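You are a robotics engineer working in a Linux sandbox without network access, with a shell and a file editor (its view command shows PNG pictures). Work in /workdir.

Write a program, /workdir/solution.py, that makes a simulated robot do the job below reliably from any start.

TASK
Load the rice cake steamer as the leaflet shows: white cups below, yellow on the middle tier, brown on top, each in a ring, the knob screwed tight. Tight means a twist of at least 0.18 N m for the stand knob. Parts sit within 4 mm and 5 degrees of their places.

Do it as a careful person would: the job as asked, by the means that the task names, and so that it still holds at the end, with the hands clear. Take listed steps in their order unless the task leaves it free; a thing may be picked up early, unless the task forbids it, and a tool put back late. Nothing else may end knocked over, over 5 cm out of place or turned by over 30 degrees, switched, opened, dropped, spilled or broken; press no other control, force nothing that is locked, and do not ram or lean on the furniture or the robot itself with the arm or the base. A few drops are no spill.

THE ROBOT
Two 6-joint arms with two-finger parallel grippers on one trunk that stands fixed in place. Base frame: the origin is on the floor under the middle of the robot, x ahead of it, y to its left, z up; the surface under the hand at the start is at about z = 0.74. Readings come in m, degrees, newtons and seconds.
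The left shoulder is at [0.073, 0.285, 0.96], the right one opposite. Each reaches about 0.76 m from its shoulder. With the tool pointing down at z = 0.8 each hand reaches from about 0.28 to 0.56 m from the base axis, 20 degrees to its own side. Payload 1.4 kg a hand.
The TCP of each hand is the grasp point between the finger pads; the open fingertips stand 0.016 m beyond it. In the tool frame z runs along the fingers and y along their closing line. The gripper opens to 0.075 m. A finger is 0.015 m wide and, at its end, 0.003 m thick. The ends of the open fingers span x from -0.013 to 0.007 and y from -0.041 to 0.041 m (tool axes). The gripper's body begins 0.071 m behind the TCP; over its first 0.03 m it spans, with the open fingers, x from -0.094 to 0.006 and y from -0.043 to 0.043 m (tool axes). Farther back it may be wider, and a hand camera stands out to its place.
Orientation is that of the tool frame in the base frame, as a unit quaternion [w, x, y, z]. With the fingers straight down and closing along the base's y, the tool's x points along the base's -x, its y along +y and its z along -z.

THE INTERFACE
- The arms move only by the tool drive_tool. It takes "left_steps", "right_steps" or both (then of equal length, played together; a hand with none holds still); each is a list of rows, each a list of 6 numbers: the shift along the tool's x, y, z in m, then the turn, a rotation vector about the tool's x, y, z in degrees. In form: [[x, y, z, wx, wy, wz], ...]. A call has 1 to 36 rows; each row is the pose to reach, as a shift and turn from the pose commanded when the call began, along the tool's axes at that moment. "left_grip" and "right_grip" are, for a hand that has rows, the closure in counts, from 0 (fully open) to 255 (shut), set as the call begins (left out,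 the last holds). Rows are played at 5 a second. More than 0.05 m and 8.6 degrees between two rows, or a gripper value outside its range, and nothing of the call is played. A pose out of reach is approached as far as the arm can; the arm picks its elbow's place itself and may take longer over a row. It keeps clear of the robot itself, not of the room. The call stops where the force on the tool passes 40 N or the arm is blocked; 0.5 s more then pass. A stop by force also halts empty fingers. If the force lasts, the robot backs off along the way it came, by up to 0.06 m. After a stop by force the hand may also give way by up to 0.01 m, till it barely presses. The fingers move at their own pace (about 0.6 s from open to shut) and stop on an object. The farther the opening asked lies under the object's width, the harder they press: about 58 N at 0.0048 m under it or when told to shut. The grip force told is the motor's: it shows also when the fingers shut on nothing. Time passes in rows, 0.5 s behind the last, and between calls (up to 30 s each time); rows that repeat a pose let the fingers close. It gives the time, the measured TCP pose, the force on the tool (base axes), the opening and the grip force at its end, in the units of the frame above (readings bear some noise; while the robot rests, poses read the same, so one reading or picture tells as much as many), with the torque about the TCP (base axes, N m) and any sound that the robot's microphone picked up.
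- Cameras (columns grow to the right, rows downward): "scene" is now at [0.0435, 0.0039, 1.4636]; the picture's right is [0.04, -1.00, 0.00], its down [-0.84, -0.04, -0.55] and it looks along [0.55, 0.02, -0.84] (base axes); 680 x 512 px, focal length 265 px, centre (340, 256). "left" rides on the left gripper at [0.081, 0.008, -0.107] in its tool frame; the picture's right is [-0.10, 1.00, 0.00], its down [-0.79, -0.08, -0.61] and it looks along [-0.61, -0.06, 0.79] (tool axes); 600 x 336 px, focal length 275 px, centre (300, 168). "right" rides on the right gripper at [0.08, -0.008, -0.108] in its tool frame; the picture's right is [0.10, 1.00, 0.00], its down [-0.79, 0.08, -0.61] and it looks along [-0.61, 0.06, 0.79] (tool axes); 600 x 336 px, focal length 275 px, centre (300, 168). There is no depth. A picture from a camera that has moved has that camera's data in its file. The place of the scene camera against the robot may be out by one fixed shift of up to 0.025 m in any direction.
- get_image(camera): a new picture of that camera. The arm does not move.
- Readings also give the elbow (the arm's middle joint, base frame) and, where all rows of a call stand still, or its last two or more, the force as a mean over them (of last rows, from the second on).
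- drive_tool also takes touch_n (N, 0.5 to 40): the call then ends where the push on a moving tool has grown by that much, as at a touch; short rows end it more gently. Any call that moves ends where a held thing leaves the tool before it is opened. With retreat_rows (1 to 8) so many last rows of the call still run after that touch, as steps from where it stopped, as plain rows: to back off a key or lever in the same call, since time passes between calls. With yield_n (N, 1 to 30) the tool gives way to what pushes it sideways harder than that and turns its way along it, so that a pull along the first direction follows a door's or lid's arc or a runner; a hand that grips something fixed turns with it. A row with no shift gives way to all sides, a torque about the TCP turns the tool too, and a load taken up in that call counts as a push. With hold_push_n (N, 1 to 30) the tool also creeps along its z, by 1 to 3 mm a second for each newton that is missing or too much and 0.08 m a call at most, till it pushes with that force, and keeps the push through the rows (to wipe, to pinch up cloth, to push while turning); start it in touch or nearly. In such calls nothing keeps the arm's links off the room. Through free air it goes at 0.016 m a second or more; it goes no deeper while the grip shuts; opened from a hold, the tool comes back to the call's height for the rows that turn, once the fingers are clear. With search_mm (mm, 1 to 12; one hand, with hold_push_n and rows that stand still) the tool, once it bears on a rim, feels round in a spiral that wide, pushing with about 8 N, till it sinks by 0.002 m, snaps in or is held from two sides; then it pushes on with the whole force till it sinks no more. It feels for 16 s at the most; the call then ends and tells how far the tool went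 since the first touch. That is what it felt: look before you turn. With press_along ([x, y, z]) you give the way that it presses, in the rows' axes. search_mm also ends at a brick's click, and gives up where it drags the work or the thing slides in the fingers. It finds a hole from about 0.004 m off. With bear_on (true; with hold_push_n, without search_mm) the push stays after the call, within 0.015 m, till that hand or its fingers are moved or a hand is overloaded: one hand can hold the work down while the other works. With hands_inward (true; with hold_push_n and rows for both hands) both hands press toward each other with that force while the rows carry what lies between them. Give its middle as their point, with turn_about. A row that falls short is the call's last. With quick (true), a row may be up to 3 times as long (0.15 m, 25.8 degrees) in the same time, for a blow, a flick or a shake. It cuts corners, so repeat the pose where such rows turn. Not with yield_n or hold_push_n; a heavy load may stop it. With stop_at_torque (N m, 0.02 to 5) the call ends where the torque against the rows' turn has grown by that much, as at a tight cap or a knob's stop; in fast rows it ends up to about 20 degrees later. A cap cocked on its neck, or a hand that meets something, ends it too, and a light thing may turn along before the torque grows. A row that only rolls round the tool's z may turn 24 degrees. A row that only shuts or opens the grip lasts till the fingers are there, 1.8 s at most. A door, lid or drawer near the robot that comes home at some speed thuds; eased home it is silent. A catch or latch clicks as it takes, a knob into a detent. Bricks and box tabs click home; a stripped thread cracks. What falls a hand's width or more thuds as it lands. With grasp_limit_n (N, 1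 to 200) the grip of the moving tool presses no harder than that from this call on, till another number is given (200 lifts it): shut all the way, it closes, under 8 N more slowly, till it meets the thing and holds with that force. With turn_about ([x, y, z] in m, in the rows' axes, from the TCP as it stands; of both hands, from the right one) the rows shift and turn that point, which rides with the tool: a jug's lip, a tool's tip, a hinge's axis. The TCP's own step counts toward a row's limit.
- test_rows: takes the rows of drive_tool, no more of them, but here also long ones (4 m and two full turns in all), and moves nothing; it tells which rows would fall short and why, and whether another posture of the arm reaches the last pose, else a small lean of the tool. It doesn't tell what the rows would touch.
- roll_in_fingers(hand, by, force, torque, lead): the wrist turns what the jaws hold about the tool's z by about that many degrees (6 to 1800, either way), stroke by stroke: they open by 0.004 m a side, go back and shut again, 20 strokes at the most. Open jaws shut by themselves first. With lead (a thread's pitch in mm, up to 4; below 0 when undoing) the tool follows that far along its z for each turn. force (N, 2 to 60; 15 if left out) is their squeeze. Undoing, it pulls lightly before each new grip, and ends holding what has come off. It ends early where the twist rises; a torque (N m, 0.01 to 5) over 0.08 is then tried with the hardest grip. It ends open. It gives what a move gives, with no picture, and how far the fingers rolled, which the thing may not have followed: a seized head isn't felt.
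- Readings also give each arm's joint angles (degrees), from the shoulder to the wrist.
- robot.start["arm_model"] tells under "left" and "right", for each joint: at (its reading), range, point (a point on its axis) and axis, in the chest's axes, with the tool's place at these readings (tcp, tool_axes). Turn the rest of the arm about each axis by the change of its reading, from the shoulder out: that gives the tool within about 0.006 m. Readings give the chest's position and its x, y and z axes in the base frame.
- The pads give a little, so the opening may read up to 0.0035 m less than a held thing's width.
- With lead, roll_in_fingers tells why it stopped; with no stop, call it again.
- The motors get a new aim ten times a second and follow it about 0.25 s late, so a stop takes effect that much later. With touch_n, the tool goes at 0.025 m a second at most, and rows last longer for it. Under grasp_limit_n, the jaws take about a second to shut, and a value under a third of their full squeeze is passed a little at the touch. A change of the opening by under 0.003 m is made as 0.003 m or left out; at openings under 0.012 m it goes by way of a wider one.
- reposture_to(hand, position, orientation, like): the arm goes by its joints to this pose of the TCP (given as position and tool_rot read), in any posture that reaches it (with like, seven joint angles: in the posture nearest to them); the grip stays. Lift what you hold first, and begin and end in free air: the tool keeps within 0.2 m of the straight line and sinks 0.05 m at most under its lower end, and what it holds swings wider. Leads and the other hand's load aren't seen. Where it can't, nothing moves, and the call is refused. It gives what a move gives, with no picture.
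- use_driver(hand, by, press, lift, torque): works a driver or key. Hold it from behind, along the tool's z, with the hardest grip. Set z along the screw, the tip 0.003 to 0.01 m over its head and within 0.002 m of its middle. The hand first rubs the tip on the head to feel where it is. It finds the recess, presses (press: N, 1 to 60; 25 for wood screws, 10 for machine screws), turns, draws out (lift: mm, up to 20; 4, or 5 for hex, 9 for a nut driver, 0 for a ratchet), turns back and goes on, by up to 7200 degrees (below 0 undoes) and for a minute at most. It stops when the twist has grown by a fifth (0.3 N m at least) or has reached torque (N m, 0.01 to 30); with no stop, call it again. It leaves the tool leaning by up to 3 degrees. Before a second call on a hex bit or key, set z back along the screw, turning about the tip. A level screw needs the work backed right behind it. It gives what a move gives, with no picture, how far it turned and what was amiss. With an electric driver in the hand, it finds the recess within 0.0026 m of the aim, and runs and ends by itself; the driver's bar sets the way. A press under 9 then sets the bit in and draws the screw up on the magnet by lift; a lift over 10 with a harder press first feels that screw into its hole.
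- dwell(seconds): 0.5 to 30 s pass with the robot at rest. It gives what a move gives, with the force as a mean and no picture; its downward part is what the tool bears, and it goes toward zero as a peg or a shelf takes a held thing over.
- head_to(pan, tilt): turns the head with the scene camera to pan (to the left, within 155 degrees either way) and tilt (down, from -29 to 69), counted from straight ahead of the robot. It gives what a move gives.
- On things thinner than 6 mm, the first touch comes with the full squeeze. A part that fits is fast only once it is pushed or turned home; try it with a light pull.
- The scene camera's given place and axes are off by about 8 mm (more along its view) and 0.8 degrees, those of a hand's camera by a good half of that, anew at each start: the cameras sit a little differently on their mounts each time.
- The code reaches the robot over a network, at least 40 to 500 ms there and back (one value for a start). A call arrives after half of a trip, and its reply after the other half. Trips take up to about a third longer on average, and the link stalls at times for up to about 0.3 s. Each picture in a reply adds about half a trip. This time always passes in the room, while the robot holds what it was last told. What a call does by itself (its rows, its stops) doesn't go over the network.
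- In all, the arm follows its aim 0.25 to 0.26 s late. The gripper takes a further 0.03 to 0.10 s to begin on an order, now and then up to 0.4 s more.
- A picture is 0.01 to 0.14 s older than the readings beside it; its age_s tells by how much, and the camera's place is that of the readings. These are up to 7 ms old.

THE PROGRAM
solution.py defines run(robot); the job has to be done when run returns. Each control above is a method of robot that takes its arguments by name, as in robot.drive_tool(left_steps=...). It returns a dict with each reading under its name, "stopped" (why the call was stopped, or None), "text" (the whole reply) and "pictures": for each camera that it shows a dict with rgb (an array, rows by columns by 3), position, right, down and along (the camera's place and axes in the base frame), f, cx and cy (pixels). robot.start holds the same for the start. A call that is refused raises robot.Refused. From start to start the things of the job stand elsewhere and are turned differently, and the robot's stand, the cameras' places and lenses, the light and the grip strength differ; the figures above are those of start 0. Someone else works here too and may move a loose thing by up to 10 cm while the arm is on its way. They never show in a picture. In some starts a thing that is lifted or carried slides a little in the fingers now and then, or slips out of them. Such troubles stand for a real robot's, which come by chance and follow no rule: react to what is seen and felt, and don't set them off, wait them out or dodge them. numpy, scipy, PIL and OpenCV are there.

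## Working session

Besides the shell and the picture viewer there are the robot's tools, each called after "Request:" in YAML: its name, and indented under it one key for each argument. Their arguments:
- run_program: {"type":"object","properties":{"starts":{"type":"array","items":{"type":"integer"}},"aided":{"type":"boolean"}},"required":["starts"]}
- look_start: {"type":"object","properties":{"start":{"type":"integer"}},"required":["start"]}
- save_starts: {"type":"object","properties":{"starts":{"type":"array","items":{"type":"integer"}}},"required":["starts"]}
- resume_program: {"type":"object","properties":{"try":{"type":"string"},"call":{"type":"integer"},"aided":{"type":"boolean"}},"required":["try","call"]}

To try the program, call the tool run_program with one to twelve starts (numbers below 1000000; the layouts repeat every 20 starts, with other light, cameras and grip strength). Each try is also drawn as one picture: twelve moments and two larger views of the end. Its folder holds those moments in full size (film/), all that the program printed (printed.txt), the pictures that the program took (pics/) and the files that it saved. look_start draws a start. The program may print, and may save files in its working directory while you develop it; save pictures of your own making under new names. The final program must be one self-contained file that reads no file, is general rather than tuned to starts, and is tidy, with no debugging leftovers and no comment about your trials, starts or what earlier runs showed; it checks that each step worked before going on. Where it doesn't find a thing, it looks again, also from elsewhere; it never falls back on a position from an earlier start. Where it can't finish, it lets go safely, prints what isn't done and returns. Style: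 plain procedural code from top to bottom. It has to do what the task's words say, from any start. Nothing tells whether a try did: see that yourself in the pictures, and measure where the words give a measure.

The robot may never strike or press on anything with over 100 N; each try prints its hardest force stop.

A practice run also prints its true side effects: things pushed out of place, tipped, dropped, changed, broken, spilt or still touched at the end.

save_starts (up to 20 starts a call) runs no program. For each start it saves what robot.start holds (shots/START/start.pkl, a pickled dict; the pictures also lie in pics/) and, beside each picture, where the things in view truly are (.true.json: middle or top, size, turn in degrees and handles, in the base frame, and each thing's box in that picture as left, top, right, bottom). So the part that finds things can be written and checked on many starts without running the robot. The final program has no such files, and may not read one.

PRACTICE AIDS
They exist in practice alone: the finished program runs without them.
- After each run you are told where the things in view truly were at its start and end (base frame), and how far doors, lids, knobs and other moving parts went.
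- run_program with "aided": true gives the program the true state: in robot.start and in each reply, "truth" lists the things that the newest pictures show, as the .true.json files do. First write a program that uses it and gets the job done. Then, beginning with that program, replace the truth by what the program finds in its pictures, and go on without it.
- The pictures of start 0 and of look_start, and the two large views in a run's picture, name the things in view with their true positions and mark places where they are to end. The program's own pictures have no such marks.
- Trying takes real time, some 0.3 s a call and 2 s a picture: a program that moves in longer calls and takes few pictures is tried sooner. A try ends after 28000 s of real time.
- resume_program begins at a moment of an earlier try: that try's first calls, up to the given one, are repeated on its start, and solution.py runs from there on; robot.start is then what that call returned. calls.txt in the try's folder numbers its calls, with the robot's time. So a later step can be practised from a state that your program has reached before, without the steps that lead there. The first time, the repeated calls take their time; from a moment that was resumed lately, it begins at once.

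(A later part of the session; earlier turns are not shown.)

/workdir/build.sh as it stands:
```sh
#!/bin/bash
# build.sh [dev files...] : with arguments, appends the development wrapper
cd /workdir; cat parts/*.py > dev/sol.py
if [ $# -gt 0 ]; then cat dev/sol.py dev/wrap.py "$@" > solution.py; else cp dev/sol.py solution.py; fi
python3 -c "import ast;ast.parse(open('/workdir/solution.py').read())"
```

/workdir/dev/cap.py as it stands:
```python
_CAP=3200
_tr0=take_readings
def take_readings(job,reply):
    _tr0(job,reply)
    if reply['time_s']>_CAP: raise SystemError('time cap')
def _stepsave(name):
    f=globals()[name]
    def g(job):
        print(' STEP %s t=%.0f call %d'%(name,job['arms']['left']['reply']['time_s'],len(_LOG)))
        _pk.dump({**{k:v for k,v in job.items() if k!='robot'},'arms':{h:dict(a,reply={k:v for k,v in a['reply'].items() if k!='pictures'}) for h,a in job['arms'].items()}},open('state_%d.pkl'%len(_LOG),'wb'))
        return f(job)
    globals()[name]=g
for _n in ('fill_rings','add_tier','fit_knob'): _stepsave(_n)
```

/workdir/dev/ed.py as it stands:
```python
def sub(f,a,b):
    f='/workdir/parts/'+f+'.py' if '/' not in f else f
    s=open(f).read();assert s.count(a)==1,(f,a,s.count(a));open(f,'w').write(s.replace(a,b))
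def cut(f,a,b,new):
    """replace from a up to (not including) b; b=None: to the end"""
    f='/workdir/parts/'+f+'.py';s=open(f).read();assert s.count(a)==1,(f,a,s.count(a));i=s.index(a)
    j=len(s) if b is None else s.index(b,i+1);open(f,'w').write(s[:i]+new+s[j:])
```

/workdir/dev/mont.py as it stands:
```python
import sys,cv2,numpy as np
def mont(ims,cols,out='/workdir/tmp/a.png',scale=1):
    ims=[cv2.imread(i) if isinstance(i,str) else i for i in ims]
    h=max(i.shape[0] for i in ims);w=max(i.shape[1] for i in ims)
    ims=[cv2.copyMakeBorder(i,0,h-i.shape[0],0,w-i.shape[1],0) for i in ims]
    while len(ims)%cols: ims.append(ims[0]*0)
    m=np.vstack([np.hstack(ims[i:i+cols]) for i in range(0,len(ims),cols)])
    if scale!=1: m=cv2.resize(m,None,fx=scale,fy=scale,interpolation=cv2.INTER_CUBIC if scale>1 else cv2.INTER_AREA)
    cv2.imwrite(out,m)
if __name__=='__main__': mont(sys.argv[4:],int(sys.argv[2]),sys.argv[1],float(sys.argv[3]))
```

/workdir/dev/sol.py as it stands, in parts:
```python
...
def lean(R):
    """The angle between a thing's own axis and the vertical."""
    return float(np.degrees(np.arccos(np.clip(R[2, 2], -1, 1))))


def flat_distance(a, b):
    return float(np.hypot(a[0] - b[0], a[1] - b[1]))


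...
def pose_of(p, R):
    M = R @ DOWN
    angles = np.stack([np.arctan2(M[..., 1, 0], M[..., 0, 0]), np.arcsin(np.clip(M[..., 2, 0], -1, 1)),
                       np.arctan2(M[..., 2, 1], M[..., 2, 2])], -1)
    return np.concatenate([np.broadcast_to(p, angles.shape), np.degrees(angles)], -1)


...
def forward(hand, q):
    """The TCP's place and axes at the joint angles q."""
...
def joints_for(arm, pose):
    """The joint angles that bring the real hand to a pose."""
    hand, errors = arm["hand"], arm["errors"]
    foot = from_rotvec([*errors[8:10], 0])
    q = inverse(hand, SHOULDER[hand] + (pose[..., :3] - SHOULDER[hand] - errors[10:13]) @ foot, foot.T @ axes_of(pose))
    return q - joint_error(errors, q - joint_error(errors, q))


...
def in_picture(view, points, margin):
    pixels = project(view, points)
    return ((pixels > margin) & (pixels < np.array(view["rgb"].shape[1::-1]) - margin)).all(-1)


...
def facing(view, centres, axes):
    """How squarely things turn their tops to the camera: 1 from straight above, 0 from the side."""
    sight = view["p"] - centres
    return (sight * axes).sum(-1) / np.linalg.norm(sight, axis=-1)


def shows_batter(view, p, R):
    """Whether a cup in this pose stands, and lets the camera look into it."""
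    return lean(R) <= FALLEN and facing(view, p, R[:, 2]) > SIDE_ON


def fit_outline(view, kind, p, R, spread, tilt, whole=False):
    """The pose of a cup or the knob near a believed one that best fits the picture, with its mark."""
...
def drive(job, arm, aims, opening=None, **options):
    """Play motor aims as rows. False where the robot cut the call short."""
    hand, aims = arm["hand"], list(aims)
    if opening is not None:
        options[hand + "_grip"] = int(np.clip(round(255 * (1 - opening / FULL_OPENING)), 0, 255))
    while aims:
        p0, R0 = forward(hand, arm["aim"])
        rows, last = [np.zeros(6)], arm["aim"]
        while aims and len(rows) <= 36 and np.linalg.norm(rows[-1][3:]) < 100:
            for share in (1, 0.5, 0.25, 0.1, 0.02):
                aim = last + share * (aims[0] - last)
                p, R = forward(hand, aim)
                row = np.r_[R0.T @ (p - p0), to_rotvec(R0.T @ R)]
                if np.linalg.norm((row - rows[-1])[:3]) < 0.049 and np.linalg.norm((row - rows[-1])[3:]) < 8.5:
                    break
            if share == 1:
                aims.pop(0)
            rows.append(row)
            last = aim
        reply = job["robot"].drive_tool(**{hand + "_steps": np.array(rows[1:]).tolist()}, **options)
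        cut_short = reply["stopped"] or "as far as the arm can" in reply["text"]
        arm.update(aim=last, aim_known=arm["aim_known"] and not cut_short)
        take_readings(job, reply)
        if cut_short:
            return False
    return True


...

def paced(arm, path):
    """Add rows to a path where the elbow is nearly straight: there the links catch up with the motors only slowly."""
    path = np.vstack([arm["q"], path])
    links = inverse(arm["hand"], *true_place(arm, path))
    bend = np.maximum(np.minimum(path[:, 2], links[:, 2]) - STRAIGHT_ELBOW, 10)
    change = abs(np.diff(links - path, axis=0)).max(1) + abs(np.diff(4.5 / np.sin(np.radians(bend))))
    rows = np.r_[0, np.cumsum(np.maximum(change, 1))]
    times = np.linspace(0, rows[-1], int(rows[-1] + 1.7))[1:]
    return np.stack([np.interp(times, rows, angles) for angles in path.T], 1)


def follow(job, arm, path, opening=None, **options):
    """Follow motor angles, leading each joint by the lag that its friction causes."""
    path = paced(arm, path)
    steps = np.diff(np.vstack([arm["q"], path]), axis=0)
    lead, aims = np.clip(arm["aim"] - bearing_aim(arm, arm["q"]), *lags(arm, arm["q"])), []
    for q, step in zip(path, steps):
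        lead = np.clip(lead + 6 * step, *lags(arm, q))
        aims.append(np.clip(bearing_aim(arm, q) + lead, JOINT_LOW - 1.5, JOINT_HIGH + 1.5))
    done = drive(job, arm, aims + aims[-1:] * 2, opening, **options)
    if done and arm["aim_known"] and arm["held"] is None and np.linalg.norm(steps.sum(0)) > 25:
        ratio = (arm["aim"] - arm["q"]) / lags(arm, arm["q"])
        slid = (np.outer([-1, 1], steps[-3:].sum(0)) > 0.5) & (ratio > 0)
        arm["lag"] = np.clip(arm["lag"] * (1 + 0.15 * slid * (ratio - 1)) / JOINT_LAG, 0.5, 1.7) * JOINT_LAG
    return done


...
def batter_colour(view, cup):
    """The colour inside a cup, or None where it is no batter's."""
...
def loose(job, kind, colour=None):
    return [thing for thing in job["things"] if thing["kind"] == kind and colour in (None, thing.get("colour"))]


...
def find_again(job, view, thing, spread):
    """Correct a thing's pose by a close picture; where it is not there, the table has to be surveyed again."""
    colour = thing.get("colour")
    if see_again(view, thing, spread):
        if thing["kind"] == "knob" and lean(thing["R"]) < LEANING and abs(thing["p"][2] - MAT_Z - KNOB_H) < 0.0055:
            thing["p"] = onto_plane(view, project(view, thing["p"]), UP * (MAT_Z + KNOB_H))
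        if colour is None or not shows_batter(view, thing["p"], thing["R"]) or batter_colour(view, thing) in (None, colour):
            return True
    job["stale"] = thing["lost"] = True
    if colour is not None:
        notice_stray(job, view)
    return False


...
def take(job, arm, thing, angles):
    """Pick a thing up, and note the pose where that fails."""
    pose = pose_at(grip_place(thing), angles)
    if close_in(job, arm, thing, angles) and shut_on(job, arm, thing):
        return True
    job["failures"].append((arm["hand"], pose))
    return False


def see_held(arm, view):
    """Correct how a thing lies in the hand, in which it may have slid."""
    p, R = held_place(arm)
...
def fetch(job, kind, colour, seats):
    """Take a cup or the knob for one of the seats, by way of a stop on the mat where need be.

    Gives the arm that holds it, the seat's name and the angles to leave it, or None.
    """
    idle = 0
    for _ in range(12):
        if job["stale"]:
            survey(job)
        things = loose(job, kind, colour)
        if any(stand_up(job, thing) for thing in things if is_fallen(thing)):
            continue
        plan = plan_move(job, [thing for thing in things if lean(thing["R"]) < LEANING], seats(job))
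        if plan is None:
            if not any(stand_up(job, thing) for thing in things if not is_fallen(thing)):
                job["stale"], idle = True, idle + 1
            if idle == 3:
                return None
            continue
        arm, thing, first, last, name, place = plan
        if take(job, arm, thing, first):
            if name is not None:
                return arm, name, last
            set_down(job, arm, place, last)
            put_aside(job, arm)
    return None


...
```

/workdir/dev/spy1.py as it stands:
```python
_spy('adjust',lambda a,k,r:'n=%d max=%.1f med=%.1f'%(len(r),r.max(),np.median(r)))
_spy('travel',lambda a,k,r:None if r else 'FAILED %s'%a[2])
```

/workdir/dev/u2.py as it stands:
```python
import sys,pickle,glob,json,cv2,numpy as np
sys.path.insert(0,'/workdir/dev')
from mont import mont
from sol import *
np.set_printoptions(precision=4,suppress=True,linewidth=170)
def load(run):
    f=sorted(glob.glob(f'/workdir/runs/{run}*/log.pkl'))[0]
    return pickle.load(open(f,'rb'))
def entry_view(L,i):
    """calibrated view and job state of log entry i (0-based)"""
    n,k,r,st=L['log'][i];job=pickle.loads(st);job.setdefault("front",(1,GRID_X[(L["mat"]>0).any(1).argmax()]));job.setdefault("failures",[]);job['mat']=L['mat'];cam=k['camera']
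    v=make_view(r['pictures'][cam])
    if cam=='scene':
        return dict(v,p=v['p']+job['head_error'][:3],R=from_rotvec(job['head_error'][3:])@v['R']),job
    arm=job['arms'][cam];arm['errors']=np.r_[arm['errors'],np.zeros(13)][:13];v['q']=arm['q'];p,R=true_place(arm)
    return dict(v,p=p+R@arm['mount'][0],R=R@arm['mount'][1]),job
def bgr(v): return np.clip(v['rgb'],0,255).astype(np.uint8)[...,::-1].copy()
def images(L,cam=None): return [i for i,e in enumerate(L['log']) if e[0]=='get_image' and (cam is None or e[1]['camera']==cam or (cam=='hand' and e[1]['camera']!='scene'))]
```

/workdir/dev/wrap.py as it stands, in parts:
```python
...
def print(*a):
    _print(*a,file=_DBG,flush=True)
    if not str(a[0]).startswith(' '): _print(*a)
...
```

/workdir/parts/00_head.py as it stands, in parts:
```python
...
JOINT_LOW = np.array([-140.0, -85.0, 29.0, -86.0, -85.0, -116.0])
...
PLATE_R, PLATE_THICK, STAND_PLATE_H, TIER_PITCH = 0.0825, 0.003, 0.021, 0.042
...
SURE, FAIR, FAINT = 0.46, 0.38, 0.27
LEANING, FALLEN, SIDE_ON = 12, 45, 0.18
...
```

```bash
cd /workdir; grep -v 'trim True\|sink\|see_top True\|check_ring True\|see_again  True\|stops so far' runs/037*/debug.txt | head -60 | cut -c1-200
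```

```text
  [40] adjust n=16 max=2.4 med=0.9 (1.6s)
  [40] calibrate True (5.3s)
 STEP fill_rings t=88 call 40
  [41] notice fresh [(None, array([0.235, 0.181]))] missing [] (3.8s)
  [41] survey True n=15 missing [] (3.9s)
  [41] plan_move right white [ 0.446 -0.274  0.778] take [4. 5.] leave [93.  5.] ring 1 (0.7s)
  [52] shut_on [(255, 0.0456, 16.1), (107, 0.0456, 15.8), (None, 0.0456, 15.8)]
  [55] see_again held True 0.70 [-0.2 -0.1  1.1] lean 0.4
  [64] plan_move right white [ 0.44  -0.174  0.777] take [18.  5.] leave [-2.  5.] ring 3 (0.5s)
  [74] shut_on [(255, 0.0461, 15.4), (106, 0.0461, 15.9), (None, 0.0461, 16.1)]
  [77] see_again held True 0.48 [-0.3  0.1  0.9] lean 0.9
  [87] plan_move left white [0.224 0.078 0.778] take [-46. -10.] leave [-92. -10.] ring 2 (0.4s)
  [99] shut_on [(255, 0.0456, 16.0), (107, 0.0456, 16.2), (None, 0.0456, 15.7)]
  [102] see_again held True 0.60 [-0.2 -0.3 -0.2] lean 0.8
  [109] check_ring None 0.56 [-0.9  1.  -1.6] lean 2.3 (0.1s)
  [112] plan_move right white [ 0.232 -0.25   0.778] take [31. -5.] leave [32. -5.] ring None (0.3s)
  [123] shut_on [(255, 0.0461, 15.7), (106, 0.0461, 15.8), (None, 0.0461, 16.2)]
  [128] set_down [ 0.384 -0.096  0.75 ] [32. -5. -0.] lean 1
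  [128] plan_move left white [ 0.38  -0.097  0.778] take [-134.    5.] leave [28.  5.] ring 0 (0.2s)
  [143] shut_on [(255, 0.0462, 15.9), (105, 0.0462, 15.6), (None, 0.0461, 15.5)]

  File "solution.py", line 1722, in put_in_ring
    if not travel(job, arm, raised(pose_at(ring_place(job, ring), angles, foot_of(arm)), 0.038)):
           ~~~~~~^^^^^^^^^^^^^^^^^^^^^^^^^^^^^^^^^^^^^^^^^^^^^^^^^^^^^^^^^^^^^^^^^^^^^^^^^^^^^^^
  File "solution.py", line 2046, in g
    t=_tm.process_time();r=f(*a,**k);s=show(a,k,r)
                           ~^^^^^^^^
  File "solution.py", line 815, in travel
    return follow(job, arm, joints_for(arm, from_polar(arm["hand"], polar)), opening)
  File "solution.py", line 788, in follow
    done = drive(job, arm, aims + aims[-1:] * 2, opening, **options)
  File "solution.py", line 727, in drive
    take_readings(job, reply)
    ~~~~~~~~~~~~~^^^^^^^^^^^^
  File "solution.py", line 2115, in take_readings
    if reply['time_s']>_CAP: raise SystemError('time cap')
                             ^^^^^^^^^^^^^^^^^^^^^^^^^^^^^
SystemError: time cap
```

```bash
cd /workdir; F='trim True\|sink\|see_top True\|check_ring True\|stops so far'; grep -v "$F" runs/036_start106/debug.txt | awk '/STEP fill_rings/{n++} n>=3' | cut -c1-170 | head -70
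```

```text
 STEP fill_rings t=779 call 379
  [379] plan_move left brown [ 0.39  -0.032  0.778] take [-45.  30.] leave [15. 30.] ring 0 (0.1s)
  [382] see_again  True 0.80 [ 0.3 -0.3 -0.3] lean 0.6
  [386] see_again  True 0.69 [ 0.8  0.2 -0.8] lean 0.5
  [392] see_again held True 0.54 [ 0.7 -0.1 -0.7] lean 0.6
  [396] straight True off [ 1.3  0.7 -6.1] room 15.2 (0.0s)
  [398] plan_move left brown [ 0.349 -0.168  0.778] take [-58.  35.] leave [-45.  35.] ring 3 (0.1s)
  [403] see_again  True 0.80 [ 0.2 -0.4 -0.2] lean 0.8
  [406] see_again  True 0.67 [-0.  -0.4 -0.1] lean 0.4
  [413] see_again held True 0.50 [-0.4  0.1 -0.2] lean 0.8
  [421] straight True off [ 1.4  0.8 -6.9] room 12.7 (0.0s)
  [423] plan_move left brown [0.429 0.059 0.778] take [-33.  15.] leave [13. 15.] ring 2 (0.1s)
  [426] see_again  True 0.72 [ 0.1 -0.1 -0.2] lean 1.0
  [429] see_again  True 0.75 [-0.1 -0.9 -1. ] lean 1.0
  [435] see_again held True 0.60 [ 0.6 -0.1 -1. ] lean 1.7
  [436] straight True off [ 0.9 -2.   5.9] room 15.2 (0.0s)
  [444] plan_move left brown [0.631 0.044 0.778] take [-9. 40.] leave [-9. 40.] ring 1 (0.0s)
  [447] see_again  True 0.75 [ 0.5 -0.1 -0.3] lean 0.8
  [451] see_again  True 0.56 [ 1.9  0.  -1.6] lean 0.1
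  [452] take FAILED (1.4s)
  [455] notice fresh [(None, array([0.336, 0.217]))] missing [] (2.8s)
  [455] survey True n=2 missing [] (3.4s)
  [455] plan_move left brown [0.636 0.044 0.778] take [-9. 40.] leave [-38.  40.] ring None (1.5s)
  [459] see_again  True 0.77 [ 0.4 -0.1 -0.3] lean 0.7
  [460] straight True off [-13.2   7.9 -31.4] room 1.3 (0.0s)
  [460] take FAILED (0.5s)
  [460] plan_move left brown [0.639 0.043 0.777] take [-16.  40.] leave [-38.  40.] ring None (1.4s)
  [467] see_again  True 0.79 [ 0.4 -0.2 -0.3] lean 0.8
  [470] see_again  True 0.57 [-0.4  1.7  0.1] lean 0.8
  [471] take FAILED (1.1s)
  [474] notice fresh [(None, array([0.336, 0.217]))] missing [] (2.9s)
  [474] survey True n=2 missing [] (3.3s)
  [474] plan_move left brown [0.636 0.044 0.778] take [-9. 40.] leave [-38.  40.] ring None (1.5s)
  [479] see_again  True 0.76 [ 0.5 -0.1 -0.3] lean 0.7
  [480] straight True off [-13.5   7.5 -30.2] room -0.8 (0.0s)
  [480] take FAILED (0.7s)
  [480] plan_move left brown [0.639 0.044 0.777] take [-16.  40.] leave [-38.  40.] ring None (1.4s)
  [487] see_again  True 0.77 [ 0.6 -0.3 -0.3] lean 0.4
  [494] see_again  True 0.59 [-0.   0.5  0.4] lean 0.3
  [495] take FAILED (1.2s)
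  [498] notice fresh [(None, array([0.336, 0.217]))] missing [] (2.7s)
  [498] survey True n=2 missing [] (3.0s)
  [498] plan_move left brown [0.636 0.044 0.778] take [-9. 40.] leave [-38.  40.] ring None (1.5s)
  [502] see_again  True 0.78 [ 0.4 -0.1 -0.2] lean 0.9
  [503] straight True off [ -9.9   6.7 -22.4] room -0.4 (0.0s)
  [503] take FAILED (0.6s)
  [503] plan_move left brown [0.639 0.043 0.778] take [-16.  40.] leave [-38.  40.] ring None (1.5s)
  [506] see_again  True 0.78 [ 0.8 -0.2 -0.4] lean 0.6
  [509] see_again  True 0.59 [-0.4  0.2 -0.4] lean 0.3
  [510] take FAILED (1.1s)
  [513] notice fresh [(None, array([0.336, 0.217]))] missing [] (2.7s)
  [513] survey True n=2 missing [] (3.2s)
  [513] plan_move left brown [0.634 0.045 0.778] take [-9. 40.] leave [-38.  40.] ring None (1.4s)
  [517] see_again  True 0.77 [ 0.4 -0.2 -0.2] lean 0.9
  [518] straight True off [ -1.   -0.8 -14.8] room -1.1 (0.0s)
  [518] take FAILED (0.7s)
  [518] plan_move left brown [0.638 0.045 0.777] take [-16.  40.] leave [-38.  40.] ring None (1.5s)
  [521] see_again  True 0.80 [ 0.3 -0.1 -0.2] lean 0.9
  [524] see_again  True 0.57 [0.1 1.  0.7] lean 1.2
  [525] take FAILED (1.1s)
  [528] notice fresh [(None, array([0.336, 0.217]))] missing [] (2.6s)
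  [528] survey True n=2 missing [] (3.0s)
  [528] plan_move left brown [0.636 0.044 0.778] take [-9. 40.] leave [-38.  40.] ring None (1.4s)
  [532] see_again  True 0.76 [ 0.4 -0.1 -0.3] lean 0.7
  [533] straight True off [-10.    5.9 -24. ] room 0.0 (0.0s)
  [533] take FAILED (0.7s)
  [533] plan_move left brown [0.639 0.043 0.777] take [-16.  40.] leave [-38.  40.] ring None (1.4s)
  [537] see_again  True 0.79 [ 0.3 -0.1 -0.2] lean 0.6
  [540] see_again  True 0.62 [ 0.4  0.6 -0. ] lean 0.7
  [541] take FAILED (1.1s)
```

```bash
cd /workdir; F='trim True\|sink\|see_top True\|check_ring True\|see_again  True\|stops so far'; grep -v "$F" runs/036_start115/debug.txt | awk -F'[][]' '$2>=235 && $2<=420' | cut -c1-190 | head -80
```

```text
  [236] plan_move right yellow [ 0.58  -0.332  0.778] take [-3. 20.] leave [41. 20.] ring None (0.2s)
  [253] set_down [0.408 0.    0.75 ] [41. 20.  0.] lean 2
  [253] plan_move left yellow [ 0.409 -0.001  0.778] take [12. 25.] leave [-44.  25.] ring 3 (0.1s)
  [267] see_again held True 0.46 [ 1.7 -1.9 -1.6] lean 1.9
  [267] see_top False [0. 0. 0.] -0.0
  [268] straight True off [-22.4  12.5 -62. ] room -1.5 (0.0s)
  [271] find_stand True (0.1s)
  [271] put_in_ring FAILED (0.5s)
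  [274] see_again held True 0.61 [ 2.  -0.3  4.9] lean 14.9
  [281] check_ring False 0.69 [-1.2 -1.3 -3.8] lean 13.1 (0.0s)
  [281] plan_move right yellow [ 0.484 -0.26   0.778] take [-40.  35.] leave [-1. 35.] ring 1 (0.1s)
  [297] see_again held True 0.44 [ 0.7  0.4 -0.3] lean 2.9
  [298] straight True off [13.3 -0.9 27.8] room 8.4 (0.0s)
  [310] straight True off [  2.2   0.3 -13.4] room -2.5 (0.0s)
  [312] see_again held True 0.31 [ 0.7 -5.6  9.9] lean 21.7
  [312] see_top False [0. 0. 0.] -0.0
  [313] straight True off [-30.6 -25.8 -57.6] room -5.2 (0.0s)
  [317] find_stand True (0.1s)
  [317] put_in_ring FAILED (0.6s)
  [322] set_down [ 0.408 -0.024  0.75 ] [31. 15.  0.] lean 1
  [322] plan_move left yellow [ 0.404 -0.025  0.778] take [ 9. 25.] leave [-53.  25.] ring 3 (0.1s)
  [336] see_again held True 0.41 [ 0.3 -1.2 -0.2] lean 1.2
  [337] straight True off [ 4.5 -1.1 11. ] room 14.9 (0.0s)
  [345] see_again held True 0.31 [-0.1 -0.6 -1.7] lean 7.7
  [346] straight True off [ 2.  -2.5  7.9] room 40.0 (0.0s)
  [356] see_again held True 0.42 [-1.9  3.5  6.9] lean 4.7
  [356] put_in_ring FAILED (0.6s)
  [362] set_down [ 0.456 -0.072  0.75 ] [-21.  35.   0.] lean 10
  [362] plan_move left yellow [ 0.458 -0.07   0.778] take [-13.  25.] leave [-52.  25.] ring 3 (0.1s)
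  [374] see_again held True 0.38 [-0.  -0.7 -0.7] lean 0.4
  [375] straight True off [ 3.5 -0.3 10.4] room 20.2 (0.0s)
  [384] see_again held False 0.25 [-2.7 -1.2  3.6] lean 6.7
  [384] see_again held True 0.30 [-0.3  1.2  5. ] lean 7.3
  [385] straight True off [ 6.6 -3.7 12.1] room 18.3 (0.0s)
  [393] see_again held False 0.19 [-4.2 -1.2  0.6] lean 7.7
  [393] see_again held False 0.27 [-4.  -2.1 -3.6] lean 9.1
  [393] put_in_ring FAILED (0.7s)
  [396] see_again held False 0.21 [-3.8 -0.2 -0.2] lean 5.8
  [396] see_again held True 0.28 [-4.2 -0.3 -1.6] lean 21.2
  [396] put_in_ring FAILED (0.3s)
  [401] set_down [0.552 0.192 0.75 ] [-87.  10.   0.] lean 13
  [401] plan_move left yellow [0.547 0.192 0.778] take [-65.  30.] leave [11. 30.] ring 1 (0.1s)
  [404] find_fallen 0.51 [0.534 0.195 0.77 ] dir -82 lean 77 (0.7s)
  [404] take FAILED (1.2s)
  [407] notice fresh [(None, array([0.378, 0.184]))] missing ['yellow', 'brown'] (2.7s)
  [407] survey True n=9 missing [] (2.8s)
  [407] any_grip left [0.535 0.182 0.773] lean 77 -> [97.  7.  2.] 0.17 (0.0s)
  [407] any_grip right [0.535 0.182 0.773] lean 77 -> [-75.  48. -12.] -0.72 (0.0s)
```

```bash
cd /workdir/dev; cat tr.py | head -30; python3 tr.py 036_start115 253 300 | cut -c1-220
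```

```text
# tr.py run from to : per call, what moved
from u2 import *
L=load(sys.argv[1]);last={}
for i,(n,k,r,st) in enumerate(L['log']):
    T={(t['name'],tuple(t['centre']),t.get('tilt',0)) for t in r.get('truth',[])}
    new=[t for t in T if t not in last and not any(t[0]==u[0] and np.linalg.norm(np.subtract(t[1],u[1]))<0.0018 and abs(t[2]-u[2])<2 for u in last)]
    last=dict.fromkeys([u for u in last if not any(u[0]==t[0] and np.linalg.norm(np.subtract(t[1],u[1]))<0.02 for t in new)]+new)
    if int(sys.argv[2])<=i+1<=int(sys.argv[3]) and n!='dwell' and (new or len(sys.argv)>4):
        h='left' if 'left_steps' in k or k.get('hand')=='left' else 'right'
        print(i+1,n[:5],h[0],len(k.get(h+'_steps',[])),r.get('time_s'),r.get(h+'_position'),r.get(h+'_opening'),r.get(h+'_finger_force'),[(t[0].replace(' batter cup',''),t[1],t[2]) for t in new],[l for l in r['text'].split('\n') if 'heard' in l or 'stopped' in l][:1])
263 drive l 2 514.2 [0.4034, -0.0101, 0.7791] 0.0465 10.9 [('yellow', (0.406, -0.008, 0.764), 0)] []
264 drive l 8 516.5 [0.4034, -0.0098, 0.8237] 0.0465 10.4 [('yellow', (0.405, -0.008, 0.808), 0)] []
265 drive l 24 522.1 [0.557, 0.0304, 0.8795] 0.0465 10.3 [('yellow', (0.555, 0.029, 0.866), 1)] []
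268 drive l 26 529.4 [0.5338, 0.0436, 0.8518] 0.0465 10.9 [('yellow', (0.532, 0.042, 0.836), 8)] []
269 drive l 25 535.0 [0.4503, 0.1185, 0.9755] 0.0465 9.1 [('steamer tier', (0.505, 0.062, 0.831), 1), ('white', (0.54, 0.101, 0.785), 0), ('steamer stand', (0.505, 0.061, 0.829), 0), ('white', (0.468, 0.024, 0.785), 0), 
272 drive l 8 538.6 [0.4595, 0.0903, 0.8778] 0.0465 8.8 [('yellow', (0.472, 0.085, 0.884), 112)] []
275 drive l 8 542.1 [0.4613, 0.0917, 0.8535] 0.0465 8.5 [('yellow', (0.474, 0.086, 0.854), 102)] []
276 drive l 5 543.8 [0.4603, 0.0912, 0.8535] 0.0465 7.9 [('yellow', (0.473, 0.084, 0.854), 102)] []
277 drive l 7 545.8 [0.4567, 0.0934, 0.8367] 0.0465 8.7 [('yellow', (0.469, 0.086, 0.837), 101)] []
278 drive l 4 547.2 [0.4564, 0.0935, 0.8375] 0.0615 0.1 [('yellow', (0.472, 0.085, 0.836), 93)] []
294 drive r 8 574.6 [0.4855, -0.2658, 0.8089] 0.0462 11.1 [('yellow', (0.484, -0.262, 0.806), 0)] []
295 drive r 31 581.5 [0.4747, 0.0771, 0.8776] 0.0462 10.3 [('yellow', (0.473, 0.094, 0.837), 102), ('yellow', (0.473, 0.02, 0.827), 2), ('yellow', (0.465, 0.088, 0.871), 0)] []
298 drive r 9 585.2 [0.4896, 0.0814, 0.8724] 0.0462 10.5 [('yellow', (0.48, 0.094, 0.87), 8), ('yellow', (0.466, 0.026, 0.828), 2), ('yellow', (0.482, 0.098, 0.836), 94)] []
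299 drive r 5 586.9 [0.4871, 0.0819, 0.8737] 0.0462 11.2 [('yellow', (0.48, 0.098, 0.836), 94), ('yellow', (0.478, 0.094, 0.87), 7)] []
300 drive r 5 588.5 [0.4854, 0.082, 0.874] 0.0462 10.6 [('yellow', (0.476, 0.095, 0.87), 6)] []
```

```bash
cd /workdir/dev; cat t69.py; python3 t69.py 036_start115 267 271 274 281 297 312
```

```text
from u2 import *
from plot import grid
L=load(sys.argv[1]);ims=[]
for c in map(int,sys.argv[2:]):
    while L['log'][c-1][0]!='get_image': c+=1
    v,job=entry_view(L,c-1);im=bgr(v)
    if im.shape[0]>400: im=cv2.resize(im[40:420],(600,336))
    cv2.putText(im,'%d'%c,(5,15),0,0.5,(0,255,255));ims.append(im)
grid(ims,3)
```

```bash
cd /workdir/dev; cat t65.py; python3 t65.py 036_start115 264 269 | cut -c1-250; python3 t65.py 036_start106 455 462 | cut -c1-250; python3 t65.py 036_start115 308 314 | cut -c1-250
```

```text
from u2 import *
run,a,b=sys.argv[1],int(sys.argv[2]),int(sys.argv[3])
L=load(run)
for i in range(a-1,b):
    n,k,r,st=L['log'][i]
    if n!='drive_tool': continue
    h='left' if 'left_steps' in k else 'right'
    rows=np.array(k[h+'_steps'])
    print(i+1,h[0],len(rows),'q',read_joints(r,h).round(2),'last',rows[-1][:3].round(4),rows[-1][3:].round(2),'F',r[h+'_wrist_force'],'op',r[h+'_opening'],[(t['name'][:6],t['centre'],t.get('tilt')) for t in r.get('truth',[]) if np.linalg.norm(np.array(t['centre'][:2])-r[h+'_position'][:2])<0.06][:2])
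264 l 8 q [-45.82  41.66  83.71  40.33  21.6   49.  ] last [-0.0334 -0.0023 -0.0546] [ 1.56 -1.37 -0.82] F [-0.4, 0.0, -1.9] op 0.0465 [('yellow', [0.405, -0.008, 0.808], 0)]
265 l 24 q [-28.54  62.58  33.27  59.88  -4.81 -19.4 ] last [-0.1489  0.0296  0.0438] [21.61  0.99 50.95] F [-5.0, 2.8, -1.4] op 0.0465 [('steame', [0.507, 0.059, 0.829], 0), ('white ', [0.544, 0.024, 0.785], 0)]
268 l 26 q [-28.44  68.01  27.48  69.06  -5.01 -19.6 ] last [ 0.0399 -0.0146 -0.0113] [ 3.79 10.35 -1.33] F [6.7, -4.0, -0.6] op 0.0465 [('steame', [0.506, 0.06, 0.829], 0), ('white ', [0.543, 0.025, 0.785], 0)]
269 l 25 q [-25.12  21.74  80.37  53.81  -4.61 -19.6 ] last [ 0.0721 -0.0103 -0.1374] [ -6.2  -10.8   -2.87] F [1.9, -2.0, 0.9] op 0.0465 [('white ', [0.467, 0.096, 0.785], 0), ('yellow', [0.459, 0.107, 0.982], 112)]
456 l 18 q [-10.96  30.83  73.34  62.13  -3.88  -4.4 ] last [ 0.2207 -0.4069  0.0771] [ 10.34 -10.13  99.07] F [-3.2, 1.1, -0.1] op 0.0678 [('yellow', [0.518, 0.232, 0.827], 0), ('blue p', [0.481, 0.207, 0.745], 0)]
457 l 29 q [-24.63  73.88  30.09  41.7    8.89  14.7 ] last [-0.1572 -0.092   0.1864] [ -6.54 -21.54  -9.27] F [-2.7, 1.3, 1.0] op 0.0678 [('brown ', [0.636, 0.047, 0.764], 0)]
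460 l 14 q [-24.58  74.49  30.2   45.3    8.91  14.7 ] last [ 0.0221  0.0048 -0.0034] [-1.08  5.26  1.29] F [-3.1, 1.2, 0.5] op 0.0678 [('brown ', [0.636, 0.047, 0.764], 0)]
461 l 6 q [-23.52  73.47  30.59  39.1    3.3    8.  ] last [-0.0531 -0.011  -0.0245] [ 7.93 -9.38  5.66] F [1.7, -1.6, -0.8] op 0.0678 [('brown ', [0.636, 0.047, 0.764], 0)]
308 r 7 q [ 45.73  63.78  36.42  54.55 -23.3  -45.59] last [0.0254 0.0059 0.0481] [ 1.08  1.56 -0.74] F [-1.0, -1.9, 6.1] op 0.0453 [('steame', [0.505, 0.061, 0.829], 0), ('white ', [0.54, 0.101, 0.785], 0)]
309 r 7 q [ 46.35  68.31  34.23  53.53 -24.09 -45.5 ] last [-0.008   0.0092  0.0175] [-0.78 -3.13  1.34] F [-3.5, -1.6, 3.3] op 0.045 [('steame', [0.505, 0.061, 0.829], 0), ('white ', [0.54, 0.1, 0.785], 0)]
310 r 9 q [ 46.43  71.69  26.5   58.31 -23.89 -45.5 ] last [-0.0217  0.0143 -0.0284] [-2.62 -2.2   0.79] F [1.3, 0.6, -0.7] op 0.045 [('steame', [0.505, 0.061, 0.829], 0), ('white ', [0.54, 0.1, 0.785], 0)]
313 r 20 q [ 46.49  72.76  23.92  70.07 -23.21 -45.29] last [ 0.0283 -0.0375 -0.0095] [ 7.48  7.48 -4.6 ] F [1.4, 2.4, 1.0] op 0.0444 [('steame', [0.505, 0.061, 0.829], 0), ('white ', [0.468, 0.024, 0.785], 0)]
314 r 36 q [ 47.45  36.65  75.64  49.41 -23.48 -45.8 ] last [ 0.015  -0.0503 -0.0831] [-5.33 -5.96  3.11] F [1.9, 2.7, -0.3] op 0.0447 [('yellow', [0.465, 0.031, 0.832], 81), ('yellow', [0.396, 0.036, 0.908], 30)]
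```

```bash
cd /workdir/dev; cat > t72.py <<'E'
from u2 import *
import os
# batter colour against facing, for true cups in close pictures
rows=[]
for run in ('036_start106','036_start80','035_start95','034_start71','034_start76'):
    L=load(run)
    for i in images(L,'hand'):
        if i<41: continue
        v,job=entry_view(L,i)
        if any(a['held'] for a in job['arms'].values()): continue
        for t in loose(job,'cup'):
            if np.linalg.norm(v['p']-t['p'])<0.2 and in_picture(v,t['p'],30) and lean(t['R'])<12 and not t.get('lost'):
                c=fit_outline(v,'cup',t['p'],t['R'],0.004,4)
                if c['mark']>FAIR: rows.append((run,i+1,t['colour'],batter_colour(v,c),float(facing(v,c['p'],c['R'][:,2]))))
for lo,hi in ((0,.18),(.18,.25),(.25,.3),(.3,.35),(.35,.45),(.45,.6),(.6,1)):
    s=[r for r in rows if lo<=r[4]<hi]
    print(lo,hi,len(s),'none',sum(r[3] is None for r in s),'wrong',[(r[0][4:],r[1],r[2],r[3]) for r in s if r[3] not in (None,r[2])][:5])
E
time python3 t72.py
```

```text
0 0.18 0 none 0 wrong []
0.18 0.25 11 none 1 wrong [('start106', 451, 'brown', 'white'), ('start106', 470, 'brown', 'white'), ('start106', 494, 'brown', 'white'), ('start106', 509, 'brown', 'white'), ('start106', 524, 'brown', 'white')]
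0.25 0.3 12 none 0 wrong []
0.3 0.35 14 none 0 wrong []
0.35 0.45 13 none 0 wrong []
0.45 0.6 82 none 3 wrong []
0.6 1 127 none 0 wrong [('start80', 75, 'brown', 'white')]
real	0m24.600s
user	0m23.377s
sys	0m1.355s
```

```bash
cd /workdir; python3 - <<'E'
import sys;sys.path.insert(0,'/workdir/dev')
from ed import *
sub('70_cups','''        if colour is None or not shows_batter(view, thing["p"], thing["R"]) or batter_colour(view, thing) in (None, colour):
''','''        if colour is None or not shows_batter(view, thing["p"], thing["R"], 0.3) or batter_colour(view, thing) in (None, colour):
''')
sub('25_rims','''def shows_batter(view, p, R):
    """Whether a cup in this pose stands, and lets the camera look into it."""
    return lean(R) <= FALLEN and facing(view, p, R[:, 2]) > SIDE_ON
''','''def shows_batter(view, p, R, least=SIDE_ON):
    """Whether a cup in this pose stands, and lets the camera look into it."""
    return lean(R) <= FALLEN and facing(view, p, R[:, 2]) > least
''')
sub('40_move','''def paced(arm, path):''','''def within_reach(q):
    """Joint angles with too straight an elbow bent again, which draws the wrist back toward the shoulder."""
    return q + np.maximum(JOINT_LOW[2] - q[..., 2:3], 0) * [0, -0.49, 1, -0.51, 0, 0]


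def paced(arm, path):''')
sub('40_move','''    path = paced(arm, path)
''','''    path = paced(arm, within_reach(path))
''')
sub('70_cups','''        things = loose(job, kind, colour)
        if any(''','''        things = loose(job, kind, colour)
        things = [thing for thing in things if flat_distance(thing["p"], job["top"]["p"]) < PLATE_R] or things
        if any(''')
E
./build.sh dev/spy1.py dev/spy2.py dev/cap.py; cd dev; cat > t73.py <<'E'
from u2 import *
arm={'hand':'left','errors':np.zeros(13)}
for z in (0.86,0.88,0.9,0.92,0.95):
    pose=np.array([0.557,0.03,z,-44,25,0.]);q=joints_for(arm,pose);print(q.round(1),pose_of(*forward('left',within_reach(q))).round(3))
E
python3 t73.py; cd ..; F='trim True\|sink\|see_top True\|check_ring True\|see_again  True\|stops so far'; grep -v "$F" runs/036_start60/debug.txt | awk -F'[][]' '$2>=100 && $2<=260' | cut -c1-170 | head -70
```

```text
[-27.6  62.6  37.7  55.6  -6.8 -14.9] [  0.557   0.03    0.86  -44.     25.      0.   ]
[-27.6  64.   30.4  61.5  -6.8 -14.9] [  0.557   0.03    0.88  -44.     25.      0.   ]
[-27.6  70.   13.8  72.1  -6.8 -14.9] [  0.552   0.032   0.898 -44.     25.      0.   ]
[-27.6  67.9  13.8  74.2  -6.8 -14.9] [  0.546   0.036   0.915 -44.     25.      0.   ]
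[-27.6  65.   13.8  77.2  -6.8 -14.9] [  0.537   0.04    0.94  -44.     25.      0.   ]
  [109] drive_tool stopped in row 7 (right hand): the held thing left the tool; the commanded pose is now the measured one ['stopped in row 7 (right hand): the held thing
  [109] travel FAILED [ 0.4756 -0.0455  0.8338 39.037  35.      0.    ] (0.1s)
  [109] put_in_ring FAILED (0.1s)
  [112] notice fresh [(None, array([ 0.352, -0.074]))] missing [] (2.6s)
  [112] survey True n=13 missing [] (2.7s)
  [112] plan_move right white [ 0.592 -0.228  0.778] take [-15.  35.] leave [39. 35.] ring 2 (0.1s)
  [125] see_again held True 0.40 [-0.1  0.3  0.6] lean 0.3
  [140] plan_move right white [ 0.548 -0.171  0.777] take [15. 10.] leave [26. 10.] ring None (2.2s)
  [144] see_again  False 0.28 [11.7 -7.4  0.1] lean 8.0
  [144] find_fallen 0.55 [ 0.561 -0.179  0.768] dir 137 lean 80 (0.8s)
  [144] take FAILED (2.0s)
  [146] notice fresh [(None, array([ 0.352, -0.074]))] missing [] (2.6s)
  [146] survey True n=12 missing [] (2.7s)
  [146] any_grip left [ 0.551 -0.169  0.771] lean 80 -> [-39. -30.  12.] -0.65 (0.0s)
  [146] any_grip right [ 0.551 -0.169  0.771] lean 80 -> [-43. -10.  11.] -0.14 (0.0s)
  [146] any_grip left [ 0.551 -0.169  0.771] lean 80 -> [-39. -30.  12.] -0.65 (0.0s)
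  [146] any_grip right [ 0.551 -0.169  0.771] lean 80 -> [-43. -10.  11.] -0.14 (0.0s)
  [146] any_grip left [ 0.512 -0.235  0.778] lean 0 -> [114.  50.   0.] -7.14 (0.0s)
  [146] any_grip right [ 0.512 -0.235  0.778] lean 0 -> [24.  5.  0.] 0.98 (0.1s)
  [146] any_grip left [ 0.551 -0.169  0.771] lean 80 -> [-34.  49. -11.] -0.63 (0.0s)
  [146] any_grip right [ 0.551 -0.169  0.771] lean 80 -> [-42.  30.  -1.] 0.29 (0.0s)
  [146] any_grip left [ 0.592 -0.148  0.778] lean 0 -> [-54.  50.  -0.] -7.17 (0.0s)
  [146] any_grip right [ 0.592 -0.148  0.778] lean 0 -> [42. 20.  0.] 0.87 (0.0s)
  [159] see_again held True 0.59 [ 0.1  0.8 -0.7] lean 1.5
  [164] set_down [ 0.6   -0.312  0.75 ] [44. 20.  0.] lean 1
  [164] any_grip left [ 0.551 -0.169  0.771] lean 80 -> [-34.  49. -11.] -0.63 (0.0s)
  [164] any_grip right [ 0.551 -0.169  0.771] lean 80 -> [-42.  30.  -1.] 0.29 (0.0s)
  [175] see_again held True 0.70 [ 0.8 -0.2 -0.3] lean 76.5
  [180] set_down [ 0.6   -0.168  0.75 ] [-99. -30.  -0.] lean 17
  [180] plan_move right white [ 0.598 -0.169  0.778] take [14. 20.] leave [49. 20.] ring None (2.0s)
  [185] straight True off [-3.2 -1.4 -5.9] room 19.2 (0.0s)
  [189] straight True off [-4.  -1.3 -6.9] room 19.1 (0.0s)
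  [204] set_down [0.408 0.096 0.75 ] [49. 20.  0.] lean 1
  [204] plan_move left white [0.406 0.094 0.778] take [ 37. -30.] leave [ 84. -30.] ring 0 (0.1s)
  [209] straight True off [ 3.7  7.8 -4. ] room 13.0 (0.0s)
  [210] straight True off [ 4.   7.8 -3.6] room 17.3 (0.0s)
  [212] trim False n=0 from [ 4.7 10. ] z 0.0 to [ 4.7 10. ]
  [213] straight True off [ 1.4  3.9 -6.5] room 14.0 (0.0s)
  [214] straight True off [ 7.  10.5 -6.6] room 12.7 (0.0s)
  [215] straight True off [ 5.6 10.8 -4.7] room 17.1 (0.0s)
  [217] trim False n=0 from [ 6.9 11.8] z 0.0 to [ 6.9 11.8]
  [218] straight True off [ 1.9  4.  -6.6] room 13.7 (0.0s)
  [219] straight True off [ 4.  11.1 -8.2] room 12.5 (0.0s)
  [220] straight True off [ 3.6 10.  -4. ] room 17.1 (0.0s)
  [222] trim False n=0 from [ 5.7 11.7] z 0.0 to [ 5.7 11.7]
  [223] straight True off [ 2.3  4.8 -5.2] room 13.6 (0.0s)
  [224] straight True off [ 2.2  4.5 -6.5] room 6.9 (0.0s)
  [224] take FAILED (0.9s)
  [224] plan_move left white [0.41  0.095 0.776] take [-120.  -30.] leave [ 84. -30.] ring 0 (0.1s)
  [229] straight True off [ 6.7  5.4 -2.3] room 35.2 (0.0s)
  [230] straight True off [ 3.4  8.2 -5.7] room 39.6 (0.0s)
  [242] trim False n=10 from [2.9 8.3] z 0.0 to [7.5 5.7]
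  [243] straight True off [ 2.8  2.9 -5.9] room 40.0 (0.0s)
  [244] straight True off [ 3.8  9.2 -6.5] room 35.6 (0.0s)
  [245] straight True off [ 6.4  5.6 -3.4] room 39.9 (0.0s)
  [257] trim False n=10 from [4.9 3.5] z 0.0 to [5.9 4.9]
  [258] straight True off [ 1.3  4.9 -6.8] room 37.8 (0.0s)
  [259] straight True off [ 3.7  8.8 -7. ] room 35.2 (0.0s)
  [260] straight True off [ 8.1  4.1 -2.6] room 39.9 (0.0s)
```

```bash
cd /workdir/dev; cat > t74.py <<'E'
from u2 import *
for run,c in (('036_start60',109),('036_start82',122),('036_start81',174),('036_start117',277)):
    L=load(run);log=L['log'];h='right' if 'left_steps' in log[c-1][1] else 'left'
    for i in range(c-3,c+3):
        r=log[i][2]
        if h+'_position' in r: print(run,i+1,log[i][0],h,r[h+'_position'],r[h+'_joint angles'],r[h+'_wrist_force'])
    print(log[c-1][2]['stopped'])
E
python3 t74.py | cut -c1-200; python3 t65.py 036_start60 204 212 | cut -c1-150; grep -n 'reposture\|\[1[0-9][0-9]\] drive' ../runs/036_start60/debug.txt | head | cut -c1-200
```

```text
036_start60 107 drive_tool left [0.075, 0.5346, 0.9948] [-85.4, -3.3, 0.0, 103.7, 74.2, 91.3, 0.1] [-0.2, 2.0, 0.5]
036_start60 108 drive_tool left [0.075, 0.5344, 0.9947] [-85.4, -3.3, 0.0, 103.8, 74.2, 91.3, 0.0] [-0.7, 1.5, 1.1]
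036_start60 109 drive_tool left [0.0752, 0.5347, 0.9945] [-85.4, -3.3, 0.0, 103.8, 74.2, 91.3, 0.1] [-0.2, 0.5, -0.1]
036_start60 110 reposture_to left [0.0752, 0.5347, 0.9945] [-85.4, -3.3, 0.0, 103.8, 74.2, 91.3, 0.1] [0.7, 0.5, -0.1]
036_start60 111 drive_tool left [0.0752, 0.5347, 0.9946] [-85.4, -3.3, 0.0, 103.8, 74.2, 91.3, 0.1] [0.3, 0.7, 0.4]
stopped in row 7 (right hand): the held thing left the tool; the commanded pose is now the measured one
036_start82 120 drive_tool left [0.1027, 0.5085, 0.9932] [-80.8, -1.9, 0.0, 103.8, 79.7, 87.4, 1.6] [0.0, 0.7, -2.1]
036_start82 121 drive_tool left [0.1027, 0.5088, 0.9934] [-80.8, -1.9, 0.0, 103.8, 79.7, 87.4, 1.6] [1.0, 0.8, -0.3]
036_start82 122 drive_tool left [0.1025, 0.5088, 0.9937] [-80.8, -1.9, 0.0, 103.7, 79.7, 87.4, 1.6] [-0.2, 0.7, -1.2]
036_start82 123 reposture_to left [0.1026, 0.509, 0.9935] [-80.8, -1.9, 0.0, 103.7, 79.7, 87.5, 1.6] [-0.3, -0.2, -0.3]
036_start82 124 drive_tool left [0.1026, 0.509, 0.9935] [-80.8, -1.9, 0.0, 103.7, 79.7, 87.5, 1.6] [0.1, -0.1, 0.0]
stopped in row 8 (right hand): the held thing left the tool; the commanded pose is now the measured one
036_start81 172 drive_tool right [0.2548, -0.3733, 0.9915] [-19.3, -5.5, 0.0, 107.0, 77.4, 89.1, -9.7] [0.6, -0.4, -0.6]
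036_start81 173 drive_tool right [0.2548, -0.3733, 0.9916] [-19.3, -5.5, 0.0, 107.0, 77.4, 89.1, -9.7] [0.0, 0.3, -0.7]
036_start81 174 drive_tool right [0.2549, -0.3736, 0.9918] [-19.3, -5.5, 0.0, 106.9, 77.4, 89.1, -9.7] [0.0, -0.1, -0.6]
036_start81 175 reposture_to right [0.2553, -0.3732, 0.9915] [-19.3, -5.5, 0.0, 107.0, 77.3, 89.0, -9.7] [-0.2, 1.0, -0.5]
036_start81 176 drive_tool right [0.2553, -0.3732, 0.9916] [-19.3, -5.5, 0.0, 107.0, 77.3, 89.0, -9.7] [-0.1, 0.3, 1.2]
036_start81 177 drive_tool right [0.2553, -0.3733, 0.9916] [-19.3, -5.5, 0.0, 107.0, 77.3, 89.0, -9.7] [0.3, -0.2, -0.1]
stopped in row 13 (left hand): the held thing left the tool; the commanded pose is now the measured one
036_start117 275 drive_tool right [0.25, -0.3711, 0.9874] [-18.3, -5.1, 0.0, 107.9, 77.8, 90.3, -9.0] [1.8, 0.5, 1.0]
036_start117 276 drive_tool right [0.2499, -0.3711, 0.9873] [-18.3, -5.1, 0.0, 108.0, 77.8, 90.3, -9.0] [1.7, -0.9, 0.4]
036_start117 277 drive_tool right [0.2498, -0.3712, 0.9873] [-18.3, -5.2, 0.0, 108.0, 77.8, 90.3, -9.0] [1.1, -0.4, 0.1]
036_start117 278 reposture_to right [0.2503, -0.3708, 0.9871] [-18.3, -5.1, 0.0, 108.0, 77.7, 90.2, -9.0] [-0.5, -0.1, -0.5]
036_start117 279 drive_tool right [0.2503, -0.3709, 0.9871] [-18.3, -5.1, 0.0, 108.0, 77.7, 90.2, -9.0] [0.3, -0.8, 0.6]
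stopped in row 6 (left hand): the held thing left the tool; the commanded pose is now the measured one
204 r 8 q [49.79 57.1  56.03 47.64 -3.1  -1.1 ] last [-0.0254 -0.006  -0.057 ] [-0.01 -1.66  0.08] F [0.7, 0.9, -1.3] op 0.068 [('white ', [0.406, 0.0
205 r 22 q [-16.41  -5.43 107.64  78.56  -4.31   6.6 ] last [ 0.3839 -0.2004 -0.3027] [11.72 24.28 56.33] F [1.1, -0.6, 0.3] op 0.068 []
206 l 25 q [-16.61  53.39  73.41  67.31 -23.1   55.1 ] last [ 0.4317 -0.3685  0.1347] [-6.12 31.4  43.87] F [-3.2, 0.5, 0.5] op 0.068 [('white ', [0.4
209 l 5 q [-16.51  55.87  72.9   65.81 -23.41  55.  ] last [-0.0088  0.0001  0.0132] [-0.03  0.07  0.13] F [-3.2, 0.5, 0.2] op 0.068 [('white ', [0.40
210 l 6 q [-16.51  58.95  74.21  61.24 -23.41  55.1 ] last [-0.0111  0.0093  0.032 ] [-1.17  0.8  -0.65] F [-0.4, -0.7, 0.7] op 0.068 [('white ', [0.4
34:  [109] drive_tool stopped in row 7 (right hand): the held thing left the tool; the commanded pose is now the measured one ['stopped in row 7 (right hand): the held thing left the tool; the command
```

```bash
cd /workdir; python3 - <<'E'
import sys;sys.path.insert(0,'/workdir/dev')
from ed import *
sub('40_move','''        arm.update(aim=last, aim_known=arm["aim_known"] and not cut_short)
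        take_readings(job, reply)
''','''        arm["aim"] = last
        for either in job["arms"].values():
            either["aim_known"] &= not cut_short
        take_readings(job, reply)
''')
sub('70_cups','''    job["failures"].append((arm["hand"], pose))
    return False


def see_held''','''    job["failures"].append((arm["hand"], pose))
    arm["aim_known"] = False
    return False


def see_held''')
E
./build.sh dev/spy1.py dev/spy2.py dev/cap.py; grep -n 'aim_known' parts/*.py
```

```text
parts/40_move.py:24:    return {"hand": hand, "q": q, "aim": q, "aim_known": False, "errors": np.zeros(13), "told_mount": mount,
parts/40_move.py:32:        arm["aim"] = arm["aim"] if arm["aim_known"] else q
parts/40_move.py:59:            either["aim_known"] &= not cut_short
parts/40_move.py:75:    arm.update(aim=q, aim_known=not reply["stopped"])
parts/40_move.py:127:    if done and arm["aim_known"] and arm["held"] is None and np.linalg.norm(steps.sum(0)) > 25:
parts/40_move.py:145:    if not arm["aim_known"]:
parts/70_cups.py:124:    arm["aim_known"] = False
parts/80_knob.py:53:        if not arm["aim_known"]:
```

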